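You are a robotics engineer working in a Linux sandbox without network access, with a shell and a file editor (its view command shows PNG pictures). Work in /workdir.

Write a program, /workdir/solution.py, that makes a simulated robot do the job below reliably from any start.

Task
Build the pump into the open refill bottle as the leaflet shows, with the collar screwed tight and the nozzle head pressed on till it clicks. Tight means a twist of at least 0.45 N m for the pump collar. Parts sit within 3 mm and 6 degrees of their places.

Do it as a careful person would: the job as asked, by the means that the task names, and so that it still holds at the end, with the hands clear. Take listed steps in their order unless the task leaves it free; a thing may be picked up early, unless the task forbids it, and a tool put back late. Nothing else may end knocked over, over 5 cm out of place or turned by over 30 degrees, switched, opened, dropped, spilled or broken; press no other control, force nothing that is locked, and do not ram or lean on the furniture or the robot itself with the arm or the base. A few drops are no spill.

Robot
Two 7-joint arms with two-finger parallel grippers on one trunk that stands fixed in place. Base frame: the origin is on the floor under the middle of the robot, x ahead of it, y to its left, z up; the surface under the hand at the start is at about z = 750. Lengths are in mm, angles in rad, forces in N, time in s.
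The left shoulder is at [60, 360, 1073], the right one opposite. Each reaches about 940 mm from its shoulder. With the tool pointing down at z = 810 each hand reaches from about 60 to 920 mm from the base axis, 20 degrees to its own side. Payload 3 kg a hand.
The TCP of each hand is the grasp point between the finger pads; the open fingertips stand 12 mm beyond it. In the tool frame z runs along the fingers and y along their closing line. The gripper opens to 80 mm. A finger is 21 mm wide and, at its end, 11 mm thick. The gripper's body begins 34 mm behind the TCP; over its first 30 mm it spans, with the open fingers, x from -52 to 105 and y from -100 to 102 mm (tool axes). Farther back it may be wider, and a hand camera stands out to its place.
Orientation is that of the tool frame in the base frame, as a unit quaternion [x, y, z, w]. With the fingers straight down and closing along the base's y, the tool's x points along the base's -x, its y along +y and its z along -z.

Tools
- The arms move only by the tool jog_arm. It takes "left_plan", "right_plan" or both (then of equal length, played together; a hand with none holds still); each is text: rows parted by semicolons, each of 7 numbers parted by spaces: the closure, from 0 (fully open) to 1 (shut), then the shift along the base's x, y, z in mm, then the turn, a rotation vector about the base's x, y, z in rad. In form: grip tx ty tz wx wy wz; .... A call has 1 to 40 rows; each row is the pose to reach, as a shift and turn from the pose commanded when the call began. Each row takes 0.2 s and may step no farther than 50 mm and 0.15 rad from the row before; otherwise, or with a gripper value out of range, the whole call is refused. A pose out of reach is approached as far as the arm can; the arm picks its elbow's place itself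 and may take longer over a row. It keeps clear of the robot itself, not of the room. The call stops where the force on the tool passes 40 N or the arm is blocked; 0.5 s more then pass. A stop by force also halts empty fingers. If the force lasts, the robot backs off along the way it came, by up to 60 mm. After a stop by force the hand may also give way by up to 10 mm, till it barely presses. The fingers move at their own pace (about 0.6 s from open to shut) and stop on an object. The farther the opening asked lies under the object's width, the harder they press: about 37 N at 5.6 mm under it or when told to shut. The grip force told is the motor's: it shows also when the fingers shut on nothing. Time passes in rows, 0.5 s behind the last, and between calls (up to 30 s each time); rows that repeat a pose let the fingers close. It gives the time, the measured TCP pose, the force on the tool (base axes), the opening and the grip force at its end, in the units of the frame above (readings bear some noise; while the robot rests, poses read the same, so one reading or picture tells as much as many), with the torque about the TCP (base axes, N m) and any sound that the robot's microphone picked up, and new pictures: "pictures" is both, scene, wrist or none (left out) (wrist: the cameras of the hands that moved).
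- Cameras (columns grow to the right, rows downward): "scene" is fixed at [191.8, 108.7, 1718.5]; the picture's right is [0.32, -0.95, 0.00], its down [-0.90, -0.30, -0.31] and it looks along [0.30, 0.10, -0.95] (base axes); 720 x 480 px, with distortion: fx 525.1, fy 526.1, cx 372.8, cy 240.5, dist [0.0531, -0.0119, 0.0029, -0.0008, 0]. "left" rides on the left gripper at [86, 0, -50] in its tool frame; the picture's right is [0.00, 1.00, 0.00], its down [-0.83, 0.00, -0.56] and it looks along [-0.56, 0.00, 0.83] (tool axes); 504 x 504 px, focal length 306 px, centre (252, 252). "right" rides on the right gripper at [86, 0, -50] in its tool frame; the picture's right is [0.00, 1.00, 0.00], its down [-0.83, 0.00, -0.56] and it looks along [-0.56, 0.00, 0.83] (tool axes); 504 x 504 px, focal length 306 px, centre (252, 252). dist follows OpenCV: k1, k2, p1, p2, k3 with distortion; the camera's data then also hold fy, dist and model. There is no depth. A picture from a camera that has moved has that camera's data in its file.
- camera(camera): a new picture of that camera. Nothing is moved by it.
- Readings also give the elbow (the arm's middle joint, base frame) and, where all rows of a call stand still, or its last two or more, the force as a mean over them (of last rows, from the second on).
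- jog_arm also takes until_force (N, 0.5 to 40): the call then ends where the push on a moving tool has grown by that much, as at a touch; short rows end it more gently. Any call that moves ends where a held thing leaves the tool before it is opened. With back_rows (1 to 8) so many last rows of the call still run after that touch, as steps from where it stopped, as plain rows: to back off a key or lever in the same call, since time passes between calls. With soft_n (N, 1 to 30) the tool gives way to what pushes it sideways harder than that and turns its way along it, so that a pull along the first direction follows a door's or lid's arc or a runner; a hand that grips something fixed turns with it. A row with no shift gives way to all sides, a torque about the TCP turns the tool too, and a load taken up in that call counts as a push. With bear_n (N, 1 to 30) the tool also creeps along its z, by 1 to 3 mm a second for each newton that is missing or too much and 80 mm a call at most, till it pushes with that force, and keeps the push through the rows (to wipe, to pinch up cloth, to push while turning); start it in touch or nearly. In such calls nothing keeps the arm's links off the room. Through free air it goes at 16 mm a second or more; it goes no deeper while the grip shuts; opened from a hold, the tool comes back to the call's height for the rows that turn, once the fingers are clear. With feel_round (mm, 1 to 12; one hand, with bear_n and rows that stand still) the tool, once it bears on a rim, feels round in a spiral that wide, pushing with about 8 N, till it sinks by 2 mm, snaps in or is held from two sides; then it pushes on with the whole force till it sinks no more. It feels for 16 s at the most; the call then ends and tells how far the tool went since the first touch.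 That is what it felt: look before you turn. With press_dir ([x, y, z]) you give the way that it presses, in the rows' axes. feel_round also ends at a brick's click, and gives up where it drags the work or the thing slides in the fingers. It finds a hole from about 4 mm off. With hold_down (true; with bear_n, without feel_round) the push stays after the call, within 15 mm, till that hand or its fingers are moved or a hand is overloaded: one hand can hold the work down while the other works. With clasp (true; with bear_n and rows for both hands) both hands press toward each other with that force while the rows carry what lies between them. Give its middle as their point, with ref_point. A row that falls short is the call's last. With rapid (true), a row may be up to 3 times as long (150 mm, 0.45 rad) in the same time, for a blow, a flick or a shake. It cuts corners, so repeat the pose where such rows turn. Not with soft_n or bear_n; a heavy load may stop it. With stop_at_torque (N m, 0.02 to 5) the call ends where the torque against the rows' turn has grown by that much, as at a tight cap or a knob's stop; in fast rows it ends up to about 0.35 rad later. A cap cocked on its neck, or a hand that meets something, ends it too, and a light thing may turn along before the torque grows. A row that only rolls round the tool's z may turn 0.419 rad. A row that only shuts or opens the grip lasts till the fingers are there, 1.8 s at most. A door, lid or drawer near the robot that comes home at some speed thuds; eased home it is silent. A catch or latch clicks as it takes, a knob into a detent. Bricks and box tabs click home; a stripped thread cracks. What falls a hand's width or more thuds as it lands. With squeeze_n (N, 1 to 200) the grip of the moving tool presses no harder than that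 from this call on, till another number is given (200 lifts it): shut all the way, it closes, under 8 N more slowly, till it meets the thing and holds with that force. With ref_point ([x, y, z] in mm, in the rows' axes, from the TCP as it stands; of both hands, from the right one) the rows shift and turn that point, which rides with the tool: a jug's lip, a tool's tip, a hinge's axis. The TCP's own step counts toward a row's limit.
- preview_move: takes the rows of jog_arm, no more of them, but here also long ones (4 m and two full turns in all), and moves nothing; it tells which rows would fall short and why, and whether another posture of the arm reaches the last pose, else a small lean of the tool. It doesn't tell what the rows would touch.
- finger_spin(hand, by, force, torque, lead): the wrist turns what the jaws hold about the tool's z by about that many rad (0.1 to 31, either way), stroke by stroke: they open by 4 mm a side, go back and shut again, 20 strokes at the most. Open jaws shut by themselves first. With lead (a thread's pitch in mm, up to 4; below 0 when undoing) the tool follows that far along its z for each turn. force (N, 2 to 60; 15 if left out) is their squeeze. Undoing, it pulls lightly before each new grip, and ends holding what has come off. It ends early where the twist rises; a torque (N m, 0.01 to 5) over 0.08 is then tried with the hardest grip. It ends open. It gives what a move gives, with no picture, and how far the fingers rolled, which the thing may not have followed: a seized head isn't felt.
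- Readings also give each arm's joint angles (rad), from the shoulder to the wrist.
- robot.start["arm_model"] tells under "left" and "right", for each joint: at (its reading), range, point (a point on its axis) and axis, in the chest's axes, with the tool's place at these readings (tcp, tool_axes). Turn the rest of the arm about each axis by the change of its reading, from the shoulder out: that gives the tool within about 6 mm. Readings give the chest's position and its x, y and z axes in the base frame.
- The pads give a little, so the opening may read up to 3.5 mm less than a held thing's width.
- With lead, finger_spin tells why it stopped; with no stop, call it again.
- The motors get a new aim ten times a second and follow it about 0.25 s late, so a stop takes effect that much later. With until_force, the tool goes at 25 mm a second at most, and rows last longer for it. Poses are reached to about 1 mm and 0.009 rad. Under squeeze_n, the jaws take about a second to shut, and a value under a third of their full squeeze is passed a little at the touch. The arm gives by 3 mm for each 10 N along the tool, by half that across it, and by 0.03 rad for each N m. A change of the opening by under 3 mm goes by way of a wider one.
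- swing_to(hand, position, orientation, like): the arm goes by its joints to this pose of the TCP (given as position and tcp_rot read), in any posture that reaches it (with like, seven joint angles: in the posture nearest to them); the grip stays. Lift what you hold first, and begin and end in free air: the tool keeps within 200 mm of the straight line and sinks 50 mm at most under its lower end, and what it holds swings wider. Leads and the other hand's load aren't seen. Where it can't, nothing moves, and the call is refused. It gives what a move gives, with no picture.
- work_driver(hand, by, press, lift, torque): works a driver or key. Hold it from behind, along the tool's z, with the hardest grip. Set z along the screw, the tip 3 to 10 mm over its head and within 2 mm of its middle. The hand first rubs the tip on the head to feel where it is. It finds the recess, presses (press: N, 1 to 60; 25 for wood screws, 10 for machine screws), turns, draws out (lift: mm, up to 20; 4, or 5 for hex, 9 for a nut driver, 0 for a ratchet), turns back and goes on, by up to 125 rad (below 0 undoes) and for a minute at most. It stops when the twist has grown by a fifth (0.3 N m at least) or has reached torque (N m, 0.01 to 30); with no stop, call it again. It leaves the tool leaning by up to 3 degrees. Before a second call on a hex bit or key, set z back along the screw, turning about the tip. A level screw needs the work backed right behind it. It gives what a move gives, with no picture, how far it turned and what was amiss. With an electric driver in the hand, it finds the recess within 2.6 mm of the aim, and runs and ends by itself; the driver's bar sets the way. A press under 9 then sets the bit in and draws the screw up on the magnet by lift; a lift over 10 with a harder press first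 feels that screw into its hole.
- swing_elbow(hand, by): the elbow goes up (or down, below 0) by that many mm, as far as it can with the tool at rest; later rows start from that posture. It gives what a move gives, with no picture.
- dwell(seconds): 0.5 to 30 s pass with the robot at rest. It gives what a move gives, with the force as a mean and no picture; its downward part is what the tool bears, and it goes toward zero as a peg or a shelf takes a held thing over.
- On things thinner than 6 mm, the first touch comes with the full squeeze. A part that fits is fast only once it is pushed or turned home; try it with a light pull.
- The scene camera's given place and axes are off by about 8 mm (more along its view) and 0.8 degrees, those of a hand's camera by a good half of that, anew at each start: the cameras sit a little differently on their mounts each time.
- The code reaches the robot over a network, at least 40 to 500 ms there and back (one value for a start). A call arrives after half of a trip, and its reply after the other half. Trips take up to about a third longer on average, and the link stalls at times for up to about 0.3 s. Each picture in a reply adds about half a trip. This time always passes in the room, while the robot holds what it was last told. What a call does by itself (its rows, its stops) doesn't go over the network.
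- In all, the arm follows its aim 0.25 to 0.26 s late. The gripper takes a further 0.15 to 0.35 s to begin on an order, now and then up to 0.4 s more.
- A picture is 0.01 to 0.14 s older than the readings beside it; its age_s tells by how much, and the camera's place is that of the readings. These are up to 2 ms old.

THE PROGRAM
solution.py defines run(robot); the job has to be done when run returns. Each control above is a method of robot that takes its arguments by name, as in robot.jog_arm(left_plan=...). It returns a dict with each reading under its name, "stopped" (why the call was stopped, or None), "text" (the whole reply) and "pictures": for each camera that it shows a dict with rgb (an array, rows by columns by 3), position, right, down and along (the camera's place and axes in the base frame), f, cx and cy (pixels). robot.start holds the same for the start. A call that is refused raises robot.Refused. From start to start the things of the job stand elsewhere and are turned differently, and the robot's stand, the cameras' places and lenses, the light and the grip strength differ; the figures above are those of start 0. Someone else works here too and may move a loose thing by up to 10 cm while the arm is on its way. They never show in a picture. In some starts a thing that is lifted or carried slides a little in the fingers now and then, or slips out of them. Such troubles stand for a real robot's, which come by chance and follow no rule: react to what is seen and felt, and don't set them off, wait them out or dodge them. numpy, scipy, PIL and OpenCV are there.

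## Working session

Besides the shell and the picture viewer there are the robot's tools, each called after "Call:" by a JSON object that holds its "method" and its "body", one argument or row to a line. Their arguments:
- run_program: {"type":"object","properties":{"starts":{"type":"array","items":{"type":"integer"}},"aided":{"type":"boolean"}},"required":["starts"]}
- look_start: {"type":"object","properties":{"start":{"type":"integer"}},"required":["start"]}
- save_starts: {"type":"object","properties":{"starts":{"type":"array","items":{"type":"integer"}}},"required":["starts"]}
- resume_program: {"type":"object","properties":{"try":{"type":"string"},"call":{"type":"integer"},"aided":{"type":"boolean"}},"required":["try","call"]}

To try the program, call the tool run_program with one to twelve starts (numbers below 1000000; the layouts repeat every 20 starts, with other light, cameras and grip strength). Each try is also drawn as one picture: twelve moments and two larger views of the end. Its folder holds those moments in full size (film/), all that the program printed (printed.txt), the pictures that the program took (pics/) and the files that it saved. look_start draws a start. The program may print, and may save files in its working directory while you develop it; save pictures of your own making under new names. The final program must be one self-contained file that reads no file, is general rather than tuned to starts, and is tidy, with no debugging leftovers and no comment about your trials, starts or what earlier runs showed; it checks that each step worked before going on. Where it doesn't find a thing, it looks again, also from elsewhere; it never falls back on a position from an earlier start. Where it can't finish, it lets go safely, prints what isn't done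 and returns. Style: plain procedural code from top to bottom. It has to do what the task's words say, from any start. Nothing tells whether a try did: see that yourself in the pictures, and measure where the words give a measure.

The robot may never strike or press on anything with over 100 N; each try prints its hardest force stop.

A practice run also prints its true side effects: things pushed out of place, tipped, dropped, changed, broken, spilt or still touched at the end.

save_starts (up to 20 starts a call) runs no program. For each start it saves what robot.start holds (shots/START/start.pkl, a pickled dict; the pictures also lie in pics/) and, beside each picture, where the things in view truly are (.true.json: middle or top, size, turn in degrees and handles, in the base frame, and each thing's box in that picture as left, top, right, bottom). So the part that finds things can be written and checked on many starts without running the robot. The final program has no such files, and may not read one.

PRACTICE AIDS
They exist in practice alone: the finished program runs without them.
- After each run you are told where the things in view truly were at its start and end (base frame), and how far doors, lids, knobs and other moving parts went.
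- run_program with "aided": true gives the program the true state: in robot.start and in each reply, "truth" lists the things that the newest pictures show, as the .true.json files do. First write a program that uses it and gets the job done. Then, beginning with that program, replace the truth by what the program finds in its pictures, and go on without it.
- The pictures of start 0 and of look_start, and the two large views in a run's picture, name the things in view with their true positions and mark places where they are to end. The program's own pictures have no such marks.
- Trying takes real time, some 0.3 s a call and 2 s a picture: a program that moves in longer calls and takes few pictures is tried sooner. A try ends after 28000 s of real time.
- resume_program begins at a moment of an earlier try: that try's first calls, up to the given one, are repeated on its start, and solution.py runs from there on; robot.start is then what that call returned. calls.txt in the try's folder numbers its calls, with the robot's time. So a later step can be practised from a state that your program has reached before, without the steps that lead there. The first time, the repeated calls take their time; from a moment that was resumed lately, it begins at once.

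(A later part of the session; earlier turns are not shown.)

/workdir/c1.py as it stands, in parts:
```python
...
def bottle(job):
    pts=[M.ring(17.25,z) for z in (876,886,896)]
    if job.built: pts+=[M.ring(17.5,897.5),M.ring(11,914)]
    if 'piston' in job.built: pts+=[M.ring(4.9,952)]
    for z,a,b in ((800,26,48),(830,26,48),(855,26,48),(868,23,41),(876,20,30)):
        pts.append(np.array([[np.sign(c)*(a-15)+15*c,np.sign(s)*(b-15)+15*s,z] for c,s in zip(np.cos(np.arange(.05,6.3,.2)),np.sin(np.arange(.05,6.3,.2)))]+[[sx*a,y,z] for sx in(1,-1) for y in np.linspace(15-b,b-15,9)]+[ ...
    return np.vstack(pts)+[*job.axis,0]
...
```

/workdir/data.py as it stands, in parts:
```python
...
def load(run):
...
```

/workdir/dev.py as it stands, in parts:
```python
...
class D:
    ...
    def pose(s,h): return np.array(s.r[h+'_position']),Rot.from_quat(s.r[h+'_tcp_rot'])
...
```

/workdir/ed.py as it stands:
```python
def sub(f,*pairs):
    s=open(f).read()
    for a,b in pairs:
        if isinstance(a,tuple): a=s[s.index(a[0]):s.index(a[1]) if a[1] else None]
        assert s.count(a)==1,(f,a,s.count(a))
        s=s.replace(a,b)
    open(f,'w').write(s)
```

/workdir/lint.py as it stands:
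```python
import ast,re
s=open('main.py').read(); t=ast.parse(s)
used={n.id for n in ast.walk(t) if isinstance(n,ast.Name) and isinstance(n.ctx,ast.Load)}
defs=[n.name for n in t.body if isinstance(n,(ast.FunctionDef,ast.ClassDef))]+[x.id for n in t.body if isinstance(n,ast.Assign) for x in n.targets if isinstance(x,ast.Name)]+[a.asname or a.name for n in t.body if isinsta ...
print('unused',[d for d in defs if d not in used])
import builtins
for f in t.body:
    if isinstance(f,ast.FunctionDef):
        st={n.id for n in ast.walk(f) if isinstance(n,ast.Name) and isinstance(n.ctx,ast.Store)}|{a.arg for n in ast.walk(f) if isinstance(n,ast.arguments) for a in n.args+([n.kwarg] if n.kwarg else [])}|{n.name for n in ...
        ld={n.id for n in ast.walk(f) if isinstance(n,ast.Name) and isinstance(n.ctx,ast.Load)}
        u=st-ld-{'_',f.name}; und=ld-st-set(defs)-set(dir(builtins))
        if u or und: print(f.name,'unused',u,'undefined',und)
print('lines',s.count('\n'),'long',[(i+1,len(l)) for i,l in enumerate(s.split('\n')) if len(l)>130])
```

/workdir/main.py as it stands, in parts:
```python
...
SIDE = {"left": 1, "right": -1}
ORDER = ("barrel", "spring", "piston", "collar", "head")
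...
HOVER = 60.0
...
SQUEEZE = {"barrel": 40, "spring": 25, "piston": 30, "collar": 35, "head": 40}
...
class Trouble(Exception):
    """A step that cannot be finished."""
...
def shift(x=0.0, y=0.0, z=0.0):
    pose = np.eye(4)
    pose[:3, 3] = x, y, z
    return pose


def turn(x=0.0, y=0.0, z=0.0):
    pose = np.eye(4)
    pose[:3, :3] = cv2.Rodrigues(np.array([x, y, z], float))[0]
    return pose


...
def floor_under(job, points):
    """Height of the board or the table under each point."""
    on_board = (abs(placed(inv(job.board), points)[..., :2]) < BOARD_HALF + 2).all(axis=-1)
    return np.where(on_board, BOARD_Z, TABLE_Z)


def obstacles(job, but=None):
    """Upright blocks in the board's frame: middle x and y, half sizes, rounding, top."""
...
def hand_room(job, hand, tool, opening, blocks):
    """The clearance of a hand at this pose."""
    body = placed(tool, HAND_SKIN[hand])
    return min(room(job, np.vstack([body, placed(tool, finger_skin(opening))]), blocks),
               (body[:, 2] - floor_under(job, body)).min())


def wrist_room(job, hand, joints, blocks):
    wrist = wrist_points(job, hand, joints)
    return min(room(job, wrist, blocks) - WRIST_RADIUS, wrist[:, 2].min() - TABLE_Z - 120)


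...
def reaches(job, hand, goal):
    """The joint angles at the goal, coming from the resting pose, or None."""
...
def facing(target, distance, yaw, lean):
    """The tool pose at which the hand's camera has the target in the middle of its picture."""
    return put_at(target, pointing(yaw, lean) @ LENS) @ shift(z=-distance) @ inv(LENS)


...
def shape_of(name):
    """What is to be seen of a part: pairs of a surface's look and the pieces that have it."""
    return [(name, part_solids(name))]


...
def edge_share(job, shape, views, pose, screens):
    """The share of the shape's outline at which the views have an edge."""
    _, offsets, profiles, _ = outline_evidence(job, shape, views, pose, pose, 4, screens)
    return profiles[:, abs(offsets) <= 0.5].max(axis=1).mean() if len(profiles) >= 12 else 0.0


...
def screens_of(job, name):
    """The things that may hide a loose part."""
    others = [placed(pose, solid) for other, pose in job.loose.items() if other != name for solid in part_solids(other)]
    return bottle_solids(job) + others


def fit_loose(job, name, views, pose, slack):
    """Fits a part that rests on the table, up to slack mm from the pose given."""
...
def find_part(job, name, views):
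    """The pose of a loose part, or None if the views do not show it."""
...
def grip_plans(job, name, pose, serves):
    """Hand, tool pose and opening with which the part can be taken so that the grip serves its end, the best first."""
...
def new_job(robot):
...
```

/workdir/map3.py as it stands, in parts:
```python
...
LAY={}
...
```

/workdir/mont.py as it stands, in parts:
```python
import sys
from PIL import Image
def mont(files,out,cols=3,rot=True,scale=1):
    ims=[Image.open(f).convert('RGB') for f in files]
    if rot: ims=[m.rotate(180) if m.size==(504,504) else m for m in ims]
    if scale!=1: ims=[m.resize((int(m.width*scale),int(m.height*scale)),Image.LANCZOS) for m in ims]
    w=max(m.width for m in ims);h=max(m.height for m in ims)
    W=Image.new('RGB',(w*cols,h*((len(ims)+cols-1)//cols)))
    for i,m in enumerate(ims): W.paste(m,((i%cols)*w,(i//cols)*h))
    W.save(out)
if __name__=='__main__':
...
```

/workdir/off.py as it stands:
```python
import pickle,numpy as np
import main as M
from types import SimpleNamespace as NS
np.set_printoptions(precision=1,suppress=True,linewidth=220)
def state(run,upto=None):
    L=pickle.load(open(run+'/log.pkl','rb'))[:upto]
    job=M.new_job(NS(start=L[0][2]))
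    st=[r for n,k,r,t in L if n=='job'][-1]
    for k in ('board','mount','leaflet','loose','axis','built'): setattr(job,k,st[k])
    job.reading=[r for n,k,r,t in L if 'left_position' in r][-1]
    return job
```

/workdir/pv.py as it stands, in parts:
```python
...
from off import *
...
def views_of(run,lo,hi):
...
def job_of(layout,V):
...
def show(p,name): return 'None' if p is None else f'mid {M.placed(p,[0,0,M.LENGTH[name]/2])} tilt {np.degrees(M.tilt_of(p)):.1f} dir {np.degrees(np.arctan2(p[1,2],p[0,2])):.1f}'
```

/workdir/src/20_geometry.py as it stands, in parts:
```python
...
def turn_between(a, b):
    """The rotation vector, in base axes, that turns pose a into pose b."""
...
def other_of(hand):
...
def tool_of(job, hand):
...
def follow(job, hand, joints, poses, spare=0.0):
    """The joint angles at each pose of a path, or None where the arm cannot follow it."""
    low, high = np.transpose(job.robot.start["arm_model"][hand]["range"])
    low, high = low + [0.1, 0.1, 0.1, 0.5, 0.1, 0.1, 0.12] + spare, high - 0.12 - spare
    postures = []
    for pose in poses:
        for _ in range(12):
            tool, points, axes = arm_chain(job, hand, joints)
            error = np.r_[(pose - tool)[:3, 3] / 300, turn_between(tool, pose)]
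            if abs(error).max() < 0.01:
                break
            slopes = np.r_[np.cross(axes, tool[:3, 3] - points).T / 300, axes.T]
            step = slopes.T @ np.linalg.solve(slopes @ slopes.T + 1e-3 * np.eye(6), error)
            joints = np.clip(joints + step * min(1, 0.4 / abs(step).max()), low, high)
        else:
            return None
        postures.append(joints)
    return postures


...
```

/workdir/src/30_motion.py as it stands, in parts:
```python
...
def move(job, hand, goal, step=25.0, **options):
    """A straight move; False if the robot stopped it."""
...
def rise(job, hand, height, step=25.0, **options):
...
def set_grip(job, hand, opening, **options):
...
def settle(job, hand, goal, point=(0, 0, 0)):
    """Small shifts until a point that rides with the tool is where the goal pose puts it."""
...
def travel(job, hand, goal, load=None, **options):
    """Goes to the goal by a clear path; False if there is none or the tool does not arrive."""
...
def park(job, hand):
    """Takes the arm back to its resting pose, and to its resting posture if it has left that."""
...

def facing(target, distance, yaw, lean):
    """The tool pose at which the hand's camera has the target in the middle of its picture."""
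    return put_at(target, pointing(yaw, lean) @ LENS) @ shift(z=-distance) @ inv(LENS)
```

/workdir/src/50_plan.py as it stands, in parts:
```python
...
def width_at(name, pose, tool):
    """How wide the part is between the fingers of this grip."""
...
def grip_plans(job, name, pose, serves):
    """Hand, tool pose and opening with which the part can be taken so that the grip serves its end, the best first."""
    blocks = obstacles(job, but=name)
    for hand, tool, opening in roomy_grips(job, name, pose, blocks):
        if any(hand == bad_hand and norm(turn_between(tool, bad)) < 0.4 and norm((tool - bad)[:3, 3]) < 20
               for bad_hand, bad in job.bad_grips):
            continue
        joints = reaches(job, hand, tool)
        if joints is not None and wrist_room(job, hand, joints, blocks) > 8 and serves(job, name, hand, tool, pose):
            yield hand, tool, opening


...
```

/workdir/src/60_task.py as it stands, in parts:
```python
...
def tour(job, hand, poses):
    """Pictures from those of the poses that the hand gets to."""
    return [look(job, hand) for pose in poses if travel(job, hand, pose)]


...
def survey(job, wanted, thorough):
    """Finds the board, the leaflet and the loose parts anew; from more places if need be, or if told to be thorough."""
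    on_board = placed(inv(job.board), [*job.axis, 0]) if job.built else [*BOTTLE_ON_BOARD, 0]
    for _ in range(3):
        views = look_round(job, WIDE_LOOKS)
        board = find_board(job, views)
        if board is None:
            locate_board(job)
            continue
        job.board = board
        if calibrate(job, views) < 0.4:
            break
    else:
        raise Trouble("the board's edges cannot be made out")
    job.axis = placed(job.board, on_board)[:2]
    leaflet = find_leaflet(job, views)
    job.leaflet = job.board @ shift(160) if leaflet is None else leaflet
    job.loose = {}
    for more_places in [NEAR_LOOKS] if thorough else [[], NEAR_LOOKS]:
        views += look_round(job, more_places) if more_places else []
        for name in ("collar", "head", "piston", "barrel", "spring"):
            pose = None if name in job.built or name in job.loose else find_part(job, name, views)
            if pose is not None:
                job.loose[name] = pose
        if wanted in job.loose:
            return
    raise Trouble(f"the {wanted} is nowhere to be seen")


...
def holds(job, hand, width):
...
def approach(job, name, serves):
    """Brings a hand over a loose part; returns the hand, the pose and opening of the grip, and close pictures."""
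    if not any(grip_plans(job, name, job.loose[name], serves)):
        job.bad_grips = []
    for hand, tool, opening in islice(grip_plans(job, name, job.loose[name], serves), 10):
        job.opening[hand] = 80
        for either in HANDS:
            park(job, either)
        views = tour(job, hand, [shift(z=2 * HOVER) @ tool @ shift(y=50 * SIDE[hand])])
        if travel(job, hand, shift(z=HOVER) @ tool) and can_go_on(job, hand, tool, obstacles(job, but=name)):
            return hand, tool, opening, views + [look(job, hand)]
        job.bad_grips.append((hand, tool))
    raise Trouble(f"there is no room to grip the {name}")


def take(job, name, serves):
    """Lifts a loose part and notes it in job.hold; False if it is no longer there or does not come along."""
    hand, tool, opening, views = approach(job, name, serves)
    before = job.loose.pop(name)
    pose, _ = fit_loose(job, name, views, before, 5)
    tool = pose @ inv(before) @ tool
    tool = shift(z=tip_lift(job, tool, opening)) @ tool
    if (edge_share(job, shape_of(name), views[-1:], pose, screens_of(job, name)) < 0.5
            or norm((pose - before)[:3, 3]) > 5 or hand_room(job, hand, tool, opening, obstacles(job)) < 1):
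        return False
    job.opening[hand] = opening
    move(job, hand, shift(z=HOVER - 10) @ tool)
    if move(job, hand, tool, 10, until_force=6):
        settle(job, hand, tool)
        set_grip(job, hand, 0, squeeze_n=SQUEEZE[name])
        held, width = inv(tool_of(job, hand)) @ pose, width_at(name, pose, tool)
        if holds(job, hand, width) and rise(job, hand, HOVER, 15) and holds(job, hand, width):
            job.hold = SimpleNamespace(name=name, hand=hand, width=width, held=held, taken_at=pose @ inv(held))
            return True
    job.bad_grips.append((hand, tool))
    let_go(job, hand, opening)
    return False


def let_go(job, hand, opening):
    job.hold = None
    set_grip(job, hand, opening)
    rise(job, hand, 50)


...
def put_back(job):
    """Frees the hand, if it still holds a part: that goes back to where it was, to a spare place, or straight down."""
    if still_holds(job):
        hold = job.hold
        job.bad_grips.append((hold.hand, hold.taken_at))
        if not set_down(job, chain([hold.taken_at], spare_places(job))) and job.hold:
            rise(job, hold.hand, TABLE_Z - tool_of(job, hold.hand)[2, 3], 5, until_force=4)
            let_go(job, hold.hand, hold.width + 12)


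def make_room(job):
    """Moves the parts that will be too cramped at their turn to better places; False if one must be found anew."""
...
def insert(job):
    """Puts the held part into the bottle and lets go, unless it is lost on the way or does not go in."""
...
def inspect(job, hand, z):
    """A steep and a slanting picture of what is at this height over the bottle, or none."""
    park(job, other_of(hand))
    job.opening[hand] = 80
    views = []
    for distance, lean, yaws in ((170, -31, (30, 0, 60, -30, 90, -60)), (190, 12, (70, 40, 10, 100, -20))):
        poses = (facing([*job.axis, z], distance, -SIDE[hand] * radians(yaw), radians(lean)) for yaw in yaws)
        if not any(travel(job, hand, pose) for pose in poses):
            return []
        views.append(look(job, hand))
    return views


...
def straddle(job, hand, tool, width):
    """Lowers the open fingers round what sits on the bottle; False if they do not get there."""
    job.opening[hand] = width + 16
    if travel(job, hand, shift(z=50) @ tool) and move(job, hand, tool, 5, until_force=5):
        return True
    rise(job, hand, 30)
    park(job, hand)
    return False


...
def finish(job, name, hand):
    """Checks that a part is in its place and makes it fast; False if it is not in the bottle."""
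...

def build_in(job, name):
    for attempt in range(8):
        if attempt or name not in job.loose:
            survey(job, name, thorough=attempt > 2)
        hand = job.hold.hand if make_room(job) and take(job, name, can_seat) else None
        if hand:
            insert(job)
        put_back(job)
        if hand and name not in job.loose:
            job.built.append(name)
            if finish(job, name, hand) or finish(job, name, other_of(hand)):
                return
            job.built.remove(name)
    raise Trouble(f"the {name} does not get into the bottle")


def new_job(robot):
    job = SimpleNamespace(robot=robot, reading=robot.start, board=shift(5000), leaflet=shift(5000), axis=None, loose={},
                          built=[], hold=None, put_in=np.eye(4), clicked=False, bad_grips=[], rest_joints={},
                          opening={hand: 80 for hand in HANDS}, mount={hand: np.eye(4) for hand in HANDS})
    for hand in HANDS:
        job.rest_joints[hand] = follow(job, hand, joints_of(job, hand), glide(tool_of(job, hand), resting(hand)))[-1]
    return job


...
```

```bash
cd /workdir; python mont.py 4 0.75 keep/213/pics/{054_left,057_left,111_left,115_left,178_left,181_left,292_right,295_right}.png; sed -n '40,56p;95,112p;153,165p' runs/027_start213/calls.txt | awk '{printf "%s:%s:%s ",$1,$2,substr($4,1,4)}'; cat > t11.py <<'E'
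from pv import *
V=views_of('keep/213',9,47); job=job_of(13,V); print(job.board[:2,3],job.leaflet[:2,3])
for n in ("collar","head","piston","barrel","spring"): job.loose[n]=M.find_part(job,n,V); print(n,show(job.loose[n],n))
for a,b in ((54,57),(111,115),(178,181),(292,295)):
    W=views_of('keep/213',a,b); p,q=M.fit_loose(job,'barrel',W,job.loose['barrel'],5); print(a,show(p,'barrel'),round(q,2),round(M.edge_share(job,M.shape_of('barrel'),W[-1:],p,M.screens_of(job,'barrel')),2),np.linalg.norm((p-job.loose['barrel'])[:3,3]),W[-1].tool[:3,3],W[-1].tool[:3,2]*10)
E
OMP_NUM_THREADS=1 python t11.py
```

```text
40:88.1:prev 41:91.9:jog_ 42:92.3:prev 43:95.1:jog_ 44:95.4:came 45:96.0:prev 46:97.5:jog_ 47:97.8:came 48:99.3:jog_ 49:102.3:jog_ 50:104.5:jog_ 51:106.3:jog_ 52:108.3:jog_ 53:109.7:jog_ 54:110.2:prev 55:112.6:jog_ 56:112.9:came 95:204.9:came 96:206.9:jog_ 97:209.9:jog_ 98:211.1:jog_ 99:213.3:jog_ 100:215.1:jog_ 101:224.3:prev 102:232.0:jog_ 103:234.8:jog_ 104:247.8:prev 105:254.3:jog_ 106:259.1:jog_ 107:262.3:jog_ 108:264.3:jog_ 109:265.7:jog_ 110:266.3:prev 111:271.9:jog_ 112:273.5:jog_ 153:371.1:came 154:372.6:jog_ 155:375.6:jog_ 156:376.8:jog_ 157:378.0:jog_ 158:379.2:jog_ 159:380.4:jog_ 160:382.4:jog_ 161:384.1:jog_ 162:386.2:jog_ 163:387.6:jog_ 164:388.2:prev 165:393.6:jog_ cal 0.13259387144004042
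[533.4  28.8] [804.  52.]
collar mid [627.4 -77.  773.7] tilt 0.0 dir 163.4
head mid [ 440.3 -120.8  767.5] tilt 0.0 dir 119.6
piston mid [607.7   6.2 782.3] tilt 0.0 dir -145.4
barrel mid [540.3 154.1 782.8] tilt 90.5 dir -179.6
spring mid [498.9 -80.4 775.9] tilt 0.0 dir 159.4
54 mid [540.7 153.8 782.6] tilt 89.8 dir -179.8 0.92 0.92 1.24285128872779 [469.8 152.  842.1] [  0.1   0.  -10. ]
111 mid [534.6 154.2 782.6] tilt 90.2 dir -179.1 0.97 0.97 5.776641761721047 [459.4 153.  836.8] [ 1.8  0.  -9.8]
178 mid [534.4 153.9 782.6] tilt 90.0 dir -179.2 0.96 0.96 5.989147927247702 [455.1 149.7 836.9] [ 6.5  0.  -7.6]
292 mid [534.1 154.3 781.8] tilt 91.1 dir -180.0 0.69 0.65 6.198346046663621 [449.1 153.8 840.1] [  0.1   0.  -10. ]
```

View /workdir/pics/m.png

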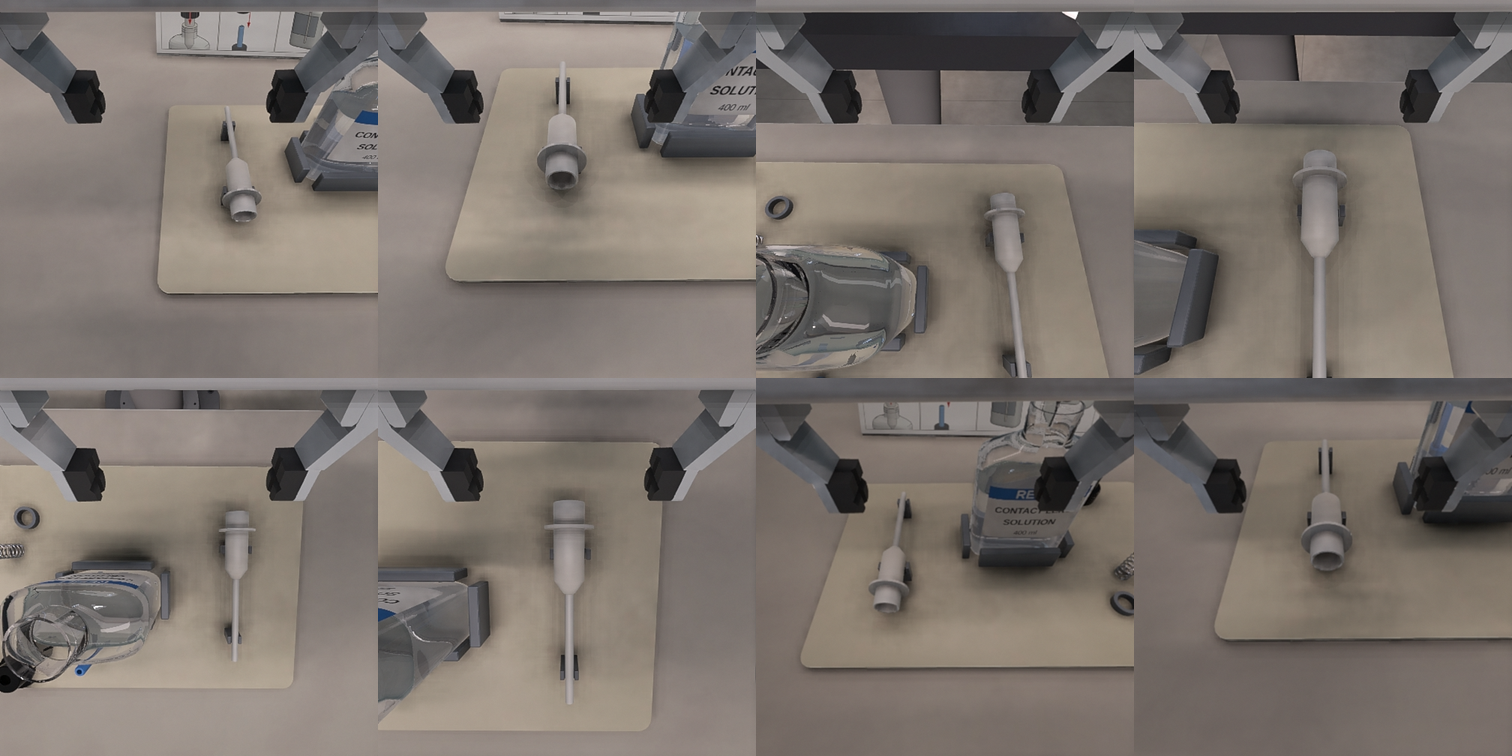

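```bash
cd /workdir; cat > t12.py <<'E'
from pv import *
import glob
job=M.new_job(NS(start=pickle.load(open('shots/11/start.pkl','rb'))))
np.set_printoptions(precision=2)
for b in ((443,29),(493,-71),(543,29),(593,79),(643,129),(643,-71)):
  job.board=M.shift(b[0]-10,b[1]); job.leaflet=job.board@M.shift(165); job.built=['barrel']
  for hand in M.HANDS:
    for d,lean,yaws in ((170,-31,(30,0,60,90,120,150,180,-30,-60,-90,-120)),(190,12,(70,40,10,100,-20))):
        s=''
        for y in yaws:
            p=M.facing([*b,952],d,-M.SIDE[hand]*np.radians(y),np.radians(lean)); j=M.reaches(job,hand,p)
            s+=f'{y}:'+('-' if j is None else f'{j[3]:.1f}'+'w'*int(M.wrist_room(job,hand,j,M.obstacles(job))<3)+'h'*int(M.hand_room(job,hand,p,80,M.obstacles(job))<15))+' '
        print(b if d==170 else '',hand[0] if d==170 else '|',s,end='' if d==170 else '\n')
E
OMP_NUM_THREADS=1 python t12.py
```

```text
(443, 29) l 30:1.6 0:1.8 60:1.7 90:1.8 120:2.1 150:2.4 180:2.6 -30:2.0 -60:2.3 -90:2.5 -120:2.7  | 70:2.5 40:2.5 10:2.5 100:2.4 -20:2.4 
(443, 29) r 30:1.4 0:1.6 60:1.4 90:1.6 120:1.9 150:2.2 180:2.4 -30:1.9 -60:2.2 -90:2.4 -120:2.6  | 70:2.4 40:2.4 10:2.4 100:2.3 -20:2.2 
(493, -71) l 30:0.9 0:1.3 60:0.9 90:1.3 120:1.6 150:2.0 180:2.2 -30:1.6 -60:2.0 -90:2.2 -120:-  | 70:2.2 40:2.2 10:2.1 100:2.0 -20:2.0 
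(493, -71) r 30:1.6 0:1.7 60:1.6 90:1.8 120:2.1 150:2.4 180:2.6 -30:1.9 -60:2.2 -90:2.4 -120:2.7  | 70:2.4 40:2.5 10:2.5 100:2.3 -20:2.4 
(543, 29) l 30:1.1 0:1.3 60:1.2 90:1.5 120:1.9 150:2.2 180:2.4 -30:1.6 -60:2.0 -90:2.2 -120:-  | 70:2.2 40:2.3 10:2.3 100:2.1 -20:2.1 
(543, 29) r 30:0.8 0:1.1 60:0.9 90:1.3 120:1.6 150:2.0 180:2.2 -30:1.5 -60:1.9 -90:2.2 -120:-  | 70:2.1 40:2.2 10:2.1 100:2.0 -20:2.0 
(593, 79) l 30:1.0 0:1.1 60:1.2 90:1.5 120:1.9 150:2.2 180:2.4 -30:1.5 -60:1.8 -90:2.1 -120:-  | 70:2.1 40:2.2 10:2.2 100:2.0 -20:2.1 
(593, 79) r 30:- 0:- 60:- 90:- 120:1.3 150:1.7 180:2.0 -30:1.1 -60:1.6 -90:1.9 -120:-  | 70:1.8 40:1.9 10:1.8 100:1.7 -20:1.7 
(643, 129) l 30:- 0:0.8 60:1.0 90:1.5 120:1.8 150:2.1 180:2.3 -30:1.2 -60:1.6 -90:2.0 -120:2.2  | 70:2.0 40:2.1 10:2.1 100:1.8 -20:2.0 
(643, 129) r 30:- 0:- 60:- 90:- 120:- 150:1.3 180:1.7 -30:- -60:1.2 -90:1.6 -120:-  | 70:1.5 40:1.6 10:1.5 100:1.3 -20:1.3 
(643, -71) l 30:- 0:- 60:- 90:- 120:1.1 150:1.6 180:1.9 -30:- -60:1.3 -90:1.7 -120:-  | 70:1.7 40:1.8 10:1.7 100:1.5 -20:1.5 
(643, -71) r 30:- 0:- 60:- 90:1.2 120:1.7 150:2.0 180:2.2 -30:1.1 -60:1.6 -90:1.9 -120:-  | 70:1.9 40:2.0 10:2.0 100:1.8 -20:1.9 
```

```bash
cd /workdir; grep -n "bad_grips" src/*.py; cat > e.py <<'E'
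from ed import sub
sub('src/20_geometry.py',('low + [0.1, 0.1, 0.1, 0.5, 0.1, 0.1, 0.12]','low + [0.1, 0.1, 0.1, 0.75, 0.1, 0.1, 0.12]'))
sub('src/30_motion.py',('def facing(target','''def get_to(job, hand, poses):
    """Takes an empty hand to the first of the poses that it gets to, if need be by way of its resting pose."""
    if any(travel(job, hand, pose) for pose in poses):
        return True
    park(job, hand)
    return any(travel(job, hand, pose) for pose in poses)


def facing(target'''))
sub('src/50_plan.py',
('''        if any(hand == bad_hand and norm(turn_between(tool, bad)) < 0.4 and norm((tool - bad)[:3, 3]) < 20
               for bad_hand, bad in job.bad_grips):''',
'''        if sum(blame for bad_hand, bad, blame in job.bad_grips
               if hand == bad_hand and norm(turn_between(tool, bad)) < 0.4 and norm((tool - bad)[:3, 3]) < 20) >= 1:'''))
sub('src/60_task.py',
('for pose in poses if travel(job, hand, pose)]','for pose in poses if get_to(job, hand, [pose])]'),
('''        job.bad_grips.append((hand, tool))
    raise''','''        job.bad_grips.append((hand, tool, 1))
    raise'''),
(('    if move(job, hand, tool, 10, until_force=6):','def let_go'),'''    width, gripped = width_at(name, pose, tool), False
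    if move(job, hand, tool, 10, until_force=6):
        settle(job, hand, tool)
        set_grip(job, hand, 0, squeeze_n=SQUEEZE[name])
        held, gripped = inv(tool_of(job, hand)) @ pose, holds(job, hand, width)
        if gripped and rise(job, hand, HOVER, 15) and holds(job, hand, width):
            job.hold = SimpleNamespace(name=name, hand=hand, width=width, held=held, taken_at=pose @ inv(held))
            return True
    job.bad_grips.append((hand, tool, 0.5 if gripped else 1))
    let_go(job, hand, opening)
    return False


'''),
('job.bad_grips.append((hold.hand, hold.taken_at))','job.bad_grips.append((hold.hand, hold.taken_at, 1))'),
('''        if wanted in job.loose:
            return
    raise Trouble(f"the {wanted} is nowhere to be seen")
''','''        if wanted in job.loose:
            return
'''),
('''    for distance, lean, yaws in ((170, -31, (30, 0, 60, -30, 90, -60)), (190, 12, (70, 40, 10, 100, -20))):
        poses = (facing([*job.axis, z], distance, -SIDE[hand] * radians(yaw), radians(lean)) for yaw in yaws)
        if not any(travel(job, hand, pose) for pose in poses):
''','''    for distance, lean, yaws in ((170, -31, (30, 0, 60, -30, 90, -60, 120, 150)), (190, 12, (70, 40, 10, 100, -20))):
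        if not get_to(job, hand, [facing([*job.axis, z], distance, -SIDE[hand] * radians(yaw), radians(lean)) for yaw in yaws]):
'''),
('    if travel(job, hand, shift(z=50) @ tool) and move','    if get_to(job, hand, [shift(z=50) @ tool]) and move'),
(('def build_in','def new_job'),'''def counts_as_built(job, name, hand):
    """Finishes a part with this hand or the other one, and notes it in job.built if it is in the bottle."""
    job.built.append(name)
    if not (finish(job, name, hand) or finish(job, name, other_of(hand))):
        job.built.remove(name)
    return name in job.built


def build_in(job, name):
    hand, misses = None, 0
    for attempt in range(9):
        if attempt or name not in job.loose:
            survey(job, name, thorough=attempt > 2)
        if name not in job.loose:
            misses += 1
        elif make_room(job) and take(job, name, can_seat):
            hand = job.hold.hand
            insert(job)
        else:
            hand = None
        put_back(job)
        if hand and name not in job.loose and counts_as_built(job, name, hand):
            return
        if misses == 2:
            raise Trouble(f"the {name} is nowhere to be seen")
    raise Trouble(f"the {name} does not get into the bottle")


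'''))
E
python e.py && python build.py && python lint.py; (OMP_NUM_THREADS=1 timeout 550 python map3.py moved 'range(300)')
```

```text
src/50_plan.py:115:               for bad_hand, bad in job.bad_grips):
src/60_task.py:68:        job.bad_grips = []
src/60_task.py:76:        job.bad_grips.append((hand, tool))
src/60_task.py:99:    job.bad_grips.append((hand, tool))
src/60_task.py:149:        job.bad_grips.append((hold.hand, hold.taken_at))
src/60_task.py:382:                          built=[], hold=None, put_in=np.eye(4), clicked=False, bad_grips=[], rest_joints={},
unused []
lines 1472 long []
20 moved Counter({'seat': 295, 'NONE': 5}) max time 19
NONE 115 15 collar 102 17 0 69 15 | NONE 152 12 collar 115 -20 0 60 15 | NONE 164 4 collar 126 26 0 49 19 | NONE 204 4 collar 108 19 0 66 17 | NONE 263 3 head 179 -115 120 48 5 | 
```

```bash
cd /workdir; cp main.py solution.py; cat > t13.py <<'E'
from map3 import *
def one(s):
    (lx,ly,lyaw),d=LAY[s]; out=''
    for name in M.ORDER[1:]:
        job=NS(**vars(base)); bx,by=d['barrel'][0]-7,d['barrel'][1]-125; job.board=M.shift(bx,by); job.leaflet=M.shift(lx,ly)@M.turn(z=np.radians(lyaw)); job.axis=np.array([bx+10.,by]); job.built=list(M.ORDER[:M.ORDER.index(name)]); job.bad_grips=[]
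        job.loose={n:M.shift(*d[n][:2],756)@M.turn(z=np.radians(d[n][3])) for n in M.ORDER[M.ORDER.index(name):]}
        p=job.loose[name]; p[2,3]=M.floor_under(job,p[:3,3])
        out+='s' if any(M.grip_plans(job,name,p,M.can_seat)) else 'M' if any(M.grip_plans(job,name,p,M.can_shift)) else '!'
    return f'{s}:{out}'
with Pool(2) as P: print(*P.map(one,sorted(LAY)))
E
OMP_NUM_THREADS=1 python t13.py
```

```text
0:ssss 1:ssss 2:ssss 3:ssss 4:ss!s 5:ssss 6:ssss 7:ssss 8:ssss 9:ssss 10:ssss 11:ssss 12:ssss 13:ssss 14:ssss 15:ssss 16:ssss 17:ssss 18:ssss 19:ssss
```

Call:
{"method": "run_program", "body": {
  "starts": [220,221,222,223,224,225,226,227,228,231]
}}

```text
start 220: the program ran to its end; ended at 510 s after 251 calls; force stops 0; side effects: none; picture: runs/029_start220/film.png
truly, at the start (base frame, mm): pump barrel middle [490.0, 254.0, 782.0], turned -90.0 degrees; pump spring middle [502.0, 324.0, 776.0], turned -167.0 degrees; pump piston middle [425.0, 205.0, 782.0], turned -93.0 degrees; pump collar middle [448.0, -39.0, 774.0], turned -171.0 degrees; nozzle head middle [374.0, 156.0, 767.0], turned 67.0 degrees; pump leaflet middle [809.0, 145.0, 883.0], turned -101.0 degrees; refill bottle middle [493.0, 129.0, 826.0], turned -90.0 degrees; wipes box middle [513.0, 630.0, 758.0], turned -95.0 degrees; lens box middle [408.0, 635.0, 759.0], turned -86.0 degrees; pump board middle [483.0, 129.0, 766.0], turned -90.0 degrees; short peg middle [518.0, -350.0, 780.0], turned -90.0 degrees; bottle brush middle [478.0, -395.0, 812.0], turned -90.0 degrees
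truly, at the end (base frame, mm): pump piston middle [493.0, 129.0, 926.0], turned -172.0 degrees; pump collar middle [493.0, 129.0, 900.0], turned 12.0 degrees; nozzle head middle [491.0, 115.0, 951.0], turned -94.0 degrees; bottle brush middle [478.0, -395.0, 812.0], turned -90.0 degrees; washed cap middle [411.0, -395.0, 767.0], turned -90.0 degrees; washed cap middle [411.0, -455.0, 767.0], turned -90.0 degrees; washed cap middle [411.0, -335.0, 767.0], turned -90.0 degrees; short peg middle [518.0, -440.0, 780.0], turned -90.0 degrees; short peg middle [518.0, -350.0, 780.0], turned -90.0 degrees; long peg middle [593.0, -395.0, 795.0], turned -90.0 degrees; peg board middle [503.0, -395.0, 764.0], turned -90.0 degrees; long peg middle [593.0, -455.0, 795.0], turned -90.0 degrees; long peg middle [593.0, -335.0, 795.0], turned -90.0 degrees; refill bottle middle [493.0, 129.0, 826.0], turned -91.0 degrees

start 221: the program ran to its end; ended at 563 s after 244 calls; force stops 0; side effects: none; picture: runs/029_start221/film.png
truly, at the start (base frame, mm): pump barrel middle [590.0, 204.0, 782.0], turned -90.0 degrees; pump spring middle [732.0, -78.0, 770.0], turned 63.0 degrees; pump piston middle [440.0, -159.0, 776.0], turned 115.0 degrees; pump collar middle [511.0, 123.0, 774.0], turned -126.0 degrees; nozzle head middle [473.0, -41.0, 767.0], turned -144.0 degrees; refill bottle middle [593.0, 79.0, 826.0], turned -90.0 degrees; bottle brush middle [578.0, -445.0, 812.0], turned -90.0 degrees; washed cap middle [511.0, -385.0, 767.0], turned -90.0 degrees; long peg middle [693.0, -385.0, 795.0], turned -90.0 degrees; short peg middle [618.0, -400.0, 780.0], turned -90.0 degrees; pump board middle [583.0, 79.0, 766.0], turned -90.0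 degrees; pump leaflet middle [909.0, 143.0, 883.0], turned -103.0 degrees; long peg middle [693.0, -445.0, 795.0], turned -90.0 degrees; wipes box middle [613.0, 580.0, 758.0], turned -95.0 degrees; peg board middle [603.0, -445.0, 764.0], turned -90.0 degrees; lens box middle [508.0, 585.0, 759.0], turned -86.0 degrees
truly, at the end (base frame, mm): pump piston middle [592.0, 80.0, 926.0], turned 102.0 degrees; pump collar middle [592.0, 80.0, 900.0], turned -1.0 degrees; nozzle head middle [591.0, 65.0, 951.0], turned -92.0 degrees; bottle brush middle [578.0, -445.0, 812.0], turned -90.0 degrees; washed cap middle [511.0, -385.0, 767.0], turned -90.0 degrees; washed cap middle [511.0, -445.0, 767.0], turned -90.0 degrees; washed cap middle [511.0, -505.0, 767.0], turned -90.0 degrees; short peg middle [618.0, -400.0, 780.0], turned -90.0 degrees; short peg middle [618.0, -490.0, 780.0], turned -90.0 degrees; peg board middle [603.0, -445.0, 764.0], turned -90.0 degrees

start 222: the program ran to its end; ended at 664 s after 314 calls; force stops 0; side effects: none; picture: runs/029_start222/film.png
truly, at the start (base frame, mm): pump barrel middle [490.0, 104.0, 782.0], turned -90.0 degrees; pump spring middle [632.0, -88.0, 770.0], turned 125.0 degrees; pump piston middle [321.0, -80.0, 757.0], turned -93.0 degrees; pump collar middle [419.0, -24.0, 774.0], turned 37.0 degrees; nozzle head middle [527.0, -210.0, 767.0], turned -63.0 degrees; long peg middle [593.0, -485.0, 795.0], turned -90.0 degrees; pump leaflet middle [836.0, 44.0, 883.0], turned -99.0 degrees; bottle brush middle [478.0, -545.0, 812.0], turned -90.0 degrees; short peg middle [518.0, -500.0, 780.0], turned -90.0 degrees; long peg middle [593.0, -545.0, 795.0], turned -90.0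 degrees; refill bottle middle [493.0, -21.0, 826.0], turned -90.0 degrees; long peg middle [593.0, -605.0, 795.0], turned -90.0 degrees; washed cap middle [411.0, -485.0, 767.0], turned -90.0 degrees; peg board middle [503.0, -545.0, 764.0], turned -90.0 degrees; short peg middle [518.0, -590.0, 780.0], turned -90.0 degrees; pump board middle [483.0, -21.0, 766.0], turned -90.0 degrees
truly, at the end (base frame, mm): pump piston middle [493.0, -21.0, 926.0], turned -110.0 degrees; pump collar middle [492.0, -21.0, 900.0], turned 111.0 degrees; nozzle head middle [492.0, -35.0, 952.0], turned -92.0 degrees; bottle brush middle [478.0, -545.0, 812.0], turned -90.0 degrees; washed cap middle [411.0, -485.0, 767.0], turned -90.0 degrees; lens box middle [408.0, 485.0, 759.0], turned -86.0 degrees; short peg middle [518.0, -500.0, 780.0], turned -90.0 degrees; washed cap middle [411.0, -545.0, 767.0], turned -90.0 degrees; long peg middle [593.0, -485.0, 795.0], turned -90.0 degrees; washed cap middle [411.0, -605.0, 767.0], turned -90.0 degrees; long peg middle [593.0, -545.0, 795.0], turned -90.0 degrees; peg board middle [503.0, -545.0, 764.0], turned -90.0 degrees; short peg middle [518.0, -590.0, 780.0], turned -90.0 degrees; brown mailer right inner wall middle [446.0, 604.0, 751.0], turned to -0.0 degrees (shut 90.0, open 0.0); long peg middle [593.0, -605.0, 795.0], turned -90.0 degrees
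truly, parts that move: brown mailer right inner wall turns from 90 (shut) to 0 (open) degrees: -0 at the start, -0 to -0 on the way, -0 at the end; brown mailer right wall top turns from 90 (shut) to 0 (open) degrees: -0 at the start, -0 to -0 on the way, -0 at the end

start 223: the program ran to its end; ended at 626 s after 230 calls; force stops 0; side effects: none; picture: runs/029_start223/film.png
truly, at the start (base frame, mm): pump barrel middle [640.0, 254.0, 782.0], turned -90.0 degrees; pump spring middle [583.0, -93.0, 770.0], turned 15.0 degrees; pump piston middle [514.0, -119.0, 776.0], turned -167.0 degrees; pump collar middle [453.0, 11.0, 768.0], turned 37.0 degrees; nozzle head middle [788.0, -12.0, 761.0], turned -12.0 degrees; bottle brush middle [628.0, -395.0, 812.0], turned -90.0 degrees; washed cap middle [561.0, -335.0, 767.0], turned -90.0 degrees; short peg middle [668.0, -350.0, 780.0], turned -90.0 degrees; long peg middle [743.0, -335.0, 795.0], turned -90.0 degrees; refill bottle middle [643.0, 129.0, 826.0], turned -90.0 degrees; washed cap middle [561.0, -395.0, 767.0], turned -90.0 degrees; long peg middle [743.0, -395.0, 795.0], turned -90.0 degrees; peg board middle [653.0, -395.0, 764.0], turned -90.0 degrees; short peg middle [668.0, -440.0, 780.0], turned -90.0 degrees; washed cap middle [561.0, -455.0, 767.0], turned -90.0 degrees; long peg middle [743.0, -455.0, 795.0], turned -90.0 degrees
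truly, at the end (base frame, mm): pump piston middle [643.0, 128.0, 926.0], turned 177.0 degrees; pump collar middle [642.0, 128.0, 900.0], turned -123.0 degrees; nozzle head middle [642.0, 114.0, 952.0], turned -91.0 degrees; bottle brush middle [628.0, -395.0, 812.0], turned -90.0 degrees; washed cap middle [561.0, -395.0, 767.0], turned -90.0 degrees; washed cap middle [561.0, -455.0, 767.0], turned -90.0 degrees; washed cap middle [561.0, -335.0, 767.0], turned -90.0 degrees; short peg middle [668.0, -440.0, 780.0], turned -90.0 degrees; short peg middle [668.0, -350.0, 780.0], turned -90.0 degrees

start 224: the program ran to its end; ended at 588 s after 253 calls; force stops 0; side effects: none; picture: runs/029_start224/film.png
truly, at the start (base frame, mm): pump barrel middle [640.0, 204.0, 782.0], turned -90.0 degrees; pump spring middle [580.0, 259.0, 776.0], turned 145.0 degrees; pump piston middle [586.0, 115.0, 782.0], turned -35.0 degrees; pump collar middle [741.0, 67.0, 774.0], turned 143.0 degrees; nozzle head middle [511.0, 158.0, 767.0], turned 127.0 degrees; refill bottle middle [643.0, 79.0, 826.0], turned -90.0 degrees; lens box middle [558.0, 585.0, 759.0], turned -86.0 degrees; pump board middle [633.0, 79.0, 766.0], turned -90.0 degrees; wipes box middle [663.0, 580.0, 758.0], turned -95.0 degrees
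truly, at the end (base frame, mm): pump piston middle [643.0, 79.0, 926.0], turned 7.0 degrees; pump collar middle [643.0, 79.0, 900.0], turned -33.0 degrees; nozzle head middle [642.0, 65.0, 952.0], turned -92.0 degrees; bottle brush middle [628.0, -445.0, 812.0], turned -90.0 degrees; washed cap middle [561.0, -385.0, 767.0], turned -90.0 degrees; washed cap middle [561.0, -445.0, 767.0], turned -90.0 degrees; washed cap middle [561.0, -505.0, 767.0], turned -90.0 degrees; lens box middle [558.0, 585.0, 759.0], turned -86.0 degrees; short peg middle [668.0, -400.0, 780.0], turned -90.0 degrees

start 225: the program ran to its end; ended at 518 s after 250 calls; force stops 0; side effects: none; picture: runs/029_start225/film.png
truly, at the start (base frame, mm): pump barrel middle [590.0, 204.0, 782.0], turned -90.0 degrees; pump spring middle [677.0, -150.0, 770.0], turned 68.0 degrees; pump piston middle [596.0, 161.0, 782.0], turned -175.0 degrees; pump collar middle [735.0, -155.0, 768.0], turned -173.0 degrees; nozzle head middle [581.0, -103.0, 767.0], turned -179.0 degrees; bottle brush middle [578.0, -445.0, 812.0], turned -90.0 degrees; long peg middle [693.0, -385.0, 795.0], turned -90.0 degrees; short peg middle [618.0, -400.0, 780.0], turned -90.0 degrees; washed cap middle [511.0, -385.0, 767.0], turned -90.0 degrees; refill bottle middle [593.0, 79.0, 826.0], turned -90.0 degrees; long peg middle [693.0, -445.0, 795.0], turned -90.0 degrees; washed cap middle [511.0, -445.0, 767.0], turned -90.0 degrees; peg board middle [603.0, -445.0, 764.0], turned -90.0 degrees; short peg middle [618.0, -490.0, 780.0], turned -90.0 degrees; long peg middle [693.0, -505.0, 795.0], turned -90.0 degrees; washed cap middle [511.0, -505.0, 767.0], turned -90.0 degrees
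truly, at the end (base frame, mm): pump piston middle [593.0, 79.0, 926.0], turned -134.0 degrees; pump collar middle [593.0, 79.0, 900.0], turned 0.0 degrees; nozzle head middle [593.0, 65.0, 951.0], turned -91.0 degrees; bottle brush middle [578.0, -445.0, 812.0], turned -90.0 degrees; washed cap middle [511.0, -385.0, 767.0], turned -90.0 degrees; washed cap middle [511.0, -445.0, 767.0], turned -90.0 degrees; washed cap middle [511.0, -505.0, 767.0], turned -90.0 degrees; short peg middle [618.0, -400.0, 780.0], turned -90.0 degrees; short peg middle [618.0, -490.0, 780.0], turned -90.0 degrees; lens box middle [508.0, 585.0, 759.0], turned -86.0 degrees; peg board middle [603.0, -445.0, 764.0], turned -90.0 degrees

start 226: the program ran to its end; ended at 487 s after 258 calls; force stops 0; side effects: none; picture: runs/029_start226/film.png
truly, at the start (base frame, mm): pump barrel middle [490.0, 104.0, 782.0], turned -90.0 degrees; pump spring middle [541.0, 150.0, 776.0], turned -30.0 degrees; pump piston middle [645.0, -35.0, 757.0], turned -89.0 degrees; pump collar middle [474.0, -164.0, 774.0], turned 86.0 degrees; nozzle head middle [384.0, -222.0, 767.0], turned -126.0 degrees; long peg middle [593.0, -485.0, 795.0], turned -90.0 degrees; bottle brush middle [478.0, -545.0, 812.0], turned -90.0 degrees; short peg middle [518.0, -500.0, 780.0], turned -90.0 degrees; long peg middle [593.0, -545.0, 795.0], turned -90.0 degrees; washed cap middle [411.0, -485.0, 767.0], turned -90.0 degrees; refill bottle middle [493.0, -21.0, 826.0], turned -90.0 degrees; peg board middle [503.0, -545.0, 764.0], turned -90.0 degrees; long peg middle [593.0, -605.0, 795.0], turned -90.0 degrees; short peg middle [518.0, -590.0, 780.0], turned -90.0 degrees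; washed cap middle [411.0, -545.0, 767.0], turned -90.0 degrees; pump board middle [483.0, -21.0, 766.0], turned -90.0 degrees
truly, at the end (base frame, mm): pump piston middle [493.0, -21.0, 926.0], turned -48.0 degrees; pump collar middle [493.0, -21.0, 900.0], turned 152.0 degrees; nozzle head middle [492.0, -36.0, 951.0], turned -92.0 degrees; bottle brush middle [478.0, -545.0, 812.0], turned -90.0 degrees; washed cap middle [411.0, -485.0, 767.0], turned -90.0 degrees; lens box middle [408.0, 485.0, 759.0], turned -86.0 degrees; short peg middle [518.0, -500.0, 780.0], turned -90.0 degrees; washed cap middle [411.0, -545.0, 767.0], turned -90.0 degrees; wipes box middle [513.0, 480.0, 758.0], turned -95.0 degrees; long peg middle [593.0, -485.0, 795.0], turned -90.0 degrees; washed cap middle [411.0, -605.0, 767.0], turned -90.0 degrees; long peg middle [593.0, -545.0, 795.0], turned -90.0 degrees; peg board middle [503.0, -545.0, 764.0], turned -90.0 degrees; short peg middle [518.0, -590.0, 780.0], turned -90.0 degrees; brown mailer right inner wall middle [446.0, 604.0, 751.0], turned to -0.0 degrees (shut 90.0, open 0.0); long peg middle [593.0, -605.0, 795.0], turned -90.0 degrees
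truly, parts that move: brown mailer right inner wall turns from 90 (shut) to 0 (open) degrees: -0 at the start, -0 to -0 on the way, -0 at the end; brown mailer right wall top turns from 90 (shut) to 0 (open) degrees: -0 at the start, -0 to -0 on the way, -0 at the end

start 227: the program ran to its end; ended at 538 s after 257 calls; force stops 0; side effects: none; picture: runs/029_start227/film.png
truly, at the start (base frame, mm): pump barrel middle [490.0, 204.0, 782.0], turned -90.0 degrees; pump spring middle [393.0, 101.0, 776.0], turned -176.0 degrees; pump piston middle [510.0, 251.0, 782.0], turned -60.0 degrees; pump collar middle [419.0, 344.0, 768.0], turned -116.0 degrees; nozzle head middle [456.0, -92.0, 767.0], turned 85.0 degrees; refill bottle middle [493.0, 79.0, 826.0], turned -90.0 degrees; pump board middle [483.0, 79.0, 766.0], turned -90.0 degrees; wipes box middle [513.0, 580.0, 758.0], turned -95.0 degrees; lens box middle [408.0, 585.0, 759.0], turned -86.0 degrees; pump leaflet middle [854.0, 145.0, 883.0], turned -85.0 degrees
truly, at the end (base frame, mm): pump piston middle [494.0, 79.0, 926.0], turned -58.0 degrees; pump collar middle [493.0, 79.0, 900.0], turned 37.0 degrees; nozzle head middle [493.0, 65.0, 951.0], turned -92.0 degrees; bottle brush middle [478.0, -445.0, 812.0], turned -90.0 degrees; washed cap middle [411.0, -385.0, 767.0], turned -90.0 degrees; washed cap middle [411.0, -445.0, 767.0], turned -90.0 degrees; short peg middle [518.0, -400.0, 780.0], turned -90.0 degrees; washed cap middle [411.0, -505.0, 767.0], turned -90.0 degrees; short peg middle [518.0, -490.0, 780.0], turned -90.0 degrees; long peg middle [593.0, -385.0, 795.0], turned -90.0 degrees; peg board middle [503.0, -445.0, 764.0], turned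 -90.0 degrees; long peg middle [593.0, -445.0, 795.0], turned -90.0 degrees; long peg middle [593.0, -505.0, 795.0], turned -90.0 degrees; lens box middle [408.0, 585.0, 759.0], turned -86.0 degrees; wipes box middle [513.0, 580.0, 758.0], turned -95.0 degrees
truly, parts that move: brown mailer right outer wall turns from 90 (shut) to 0 (open) degrees: -0 at the start, -0 to -0 on the way, -0 at the end; brown mailer right front ear turns from 90 (shut) to 0 (open) degrees: -0 at the start, -0 to -0 on the way, -0 at the end

start 228: the program ran to its end; ended at 582 s after 251 calls; force stops 0; side effects: none; picture: runs/029_start228/film.png
truly, at the start (base frame, mm): pump barrel middle [590.0, 154.0, 782.0], turned -90.0 degrees; pump spring middle [604.0, -150.0, 776.0], turned -36.0 degrees; pump piston middle [467.0, -38.0, 782.0], turned 8.0 degrees; pump collar middle [626.0, -228.0, 768.0], turned 51.0 degrees; nozzle head middle [725.0, -77.0, 761.0], turned -113.0 degrees; refill bottle middle [593.0, 29.0, 826.0], turned -90.0 degrees; bottle brush middle [578.0, -495.0, 812.0], turned -90.0 degrees; washed cap middle [511.0, -435.0, 767.0], turned -90.0 degrees; short peg middle [618.0, -450.0, 780.0], turned -90.0 degrees; pump leaflet middle [910.0, 163.0, 883.0], turned -98.0 degrees; pump board middle [583.0, 29.0, 766.0], turned -90.0 degrees; long peg middle [693.0, -435.0, 795.0], turned -90.0 degrees; washed cap middle [511.0, -495.0, 767.0], turned -90.0 degrees; peg board middle [603.0, -495.0, 764.0], turned -90.0 degrees; long peg middle [693.0, -495.0, 795.0], turned -90.0 degrees; short peg middle [618.0, -540.0, 780.0], turned -90.0 degrees
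truly, at the end (base frame, mm): pump piston middle [593.0, 29.0, 926.0], turned -27.0 degrees; pump collar middle [593.0, 29.0, 900.0], turned 145.0 degrees; nozzle head middle [593.0, 15.0, 951.0], turned -91.0 degrees; bottle brush middle [578.0, -495.0, 812.0], turned -90.0 degrees; washed cap middle [511.0, -435.0, 767.0], turned -90.0 degrees; washed cap middle [511.0, -495.0, 767.0], turned -90.0 degrees; lens box middle [508.0, 535.0, 759.0], turned -86.0 degrees; washed cap middle [511.0, -555.0, 767.0], turned -90.0 degrees; short peg middle [618.0, -450.0, 780.0], turned -90.0 degrees; short peg middle [618.0, -540.0, 780.0], turned -90.0 degrees; peg board middle [603.0, -495.0, 764.0], turned -90.0 degrees; long peg middle [693.0, -435.0, 795.0], turned -90.0 degrees

start 231: the program ran to its end; ended at 619 s after 298 calls; force stops 0; side effects: none; picture: runs/029_start231/film.png
truly, at the start (base frame, mm): pump barrel middle [640.0, 254.0, 782.0], turned -90.0 degrees; pump spring middle [584.0, 321.0, 776.0], turned -45.0 degrees; pump piston middle [701.0, -127.0, 776.0], turned 139.0 degrees; pump collar middle [719.0, 115.0, 774.0], turned -96.0 degrees; nozzle head middle [637.0, 4.0, 767.0], turned 147.0 degrees; refill bottle middle [643.0, 129.0, 826.0], turned -90.0 degrees; long peg middle [743.0, -335.0, 795.0], turned -90.0 degrees; bottle brush middle [628.0, -395.0, 812.0], turned -90.0 degrees; lens box middle [558.0, 635.0, 759.0], turned -86.0 degrees; pump board middle [633.0, 129.0, 766.0], turned -90.0 degrees; short peg middle [668.0, -350.0, 780.0], turned -90.0 degrees; wipes box middle [663.0, 630.0, 758.0], turned -95.0 degrees; washed cap middle [561.0, -335.0, 767.0], turned -90.0 degrees
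truly, at the end (base frame, mm): pump piston middle [644.0, 129.0, 926.0], turned 132.0 degrees; pump collar middle [643.0, 129.0, 900.0], turned -161.0 degrees; nozzle head middle [643.0, 115.0, 952.0], turned -91.0 degrees; bottle brush middle [628.0, -395.0, 812.0], turned -90.0 degrees; washed cap middle [561.0, -395.0, 767.0], turned -90.0 degrees; washed cap middle [561.0, -455.0, 767.0], turned -90.0 degrees; washed cap middle [561.0, -335.0, 767.0], turned -90.0 degrees; short peg middle [668.0, -440.0, 780.0], turned -90.0 degrees; short peg middle [668.0, -350.0, 780.0], turned -90.0 degrees
truly, parts that move: brown mailer right inner wall turns from 90 (shut) to 0 (open) degrees: -0 at the start, -0 to -0 on the way, -0 at the end
```

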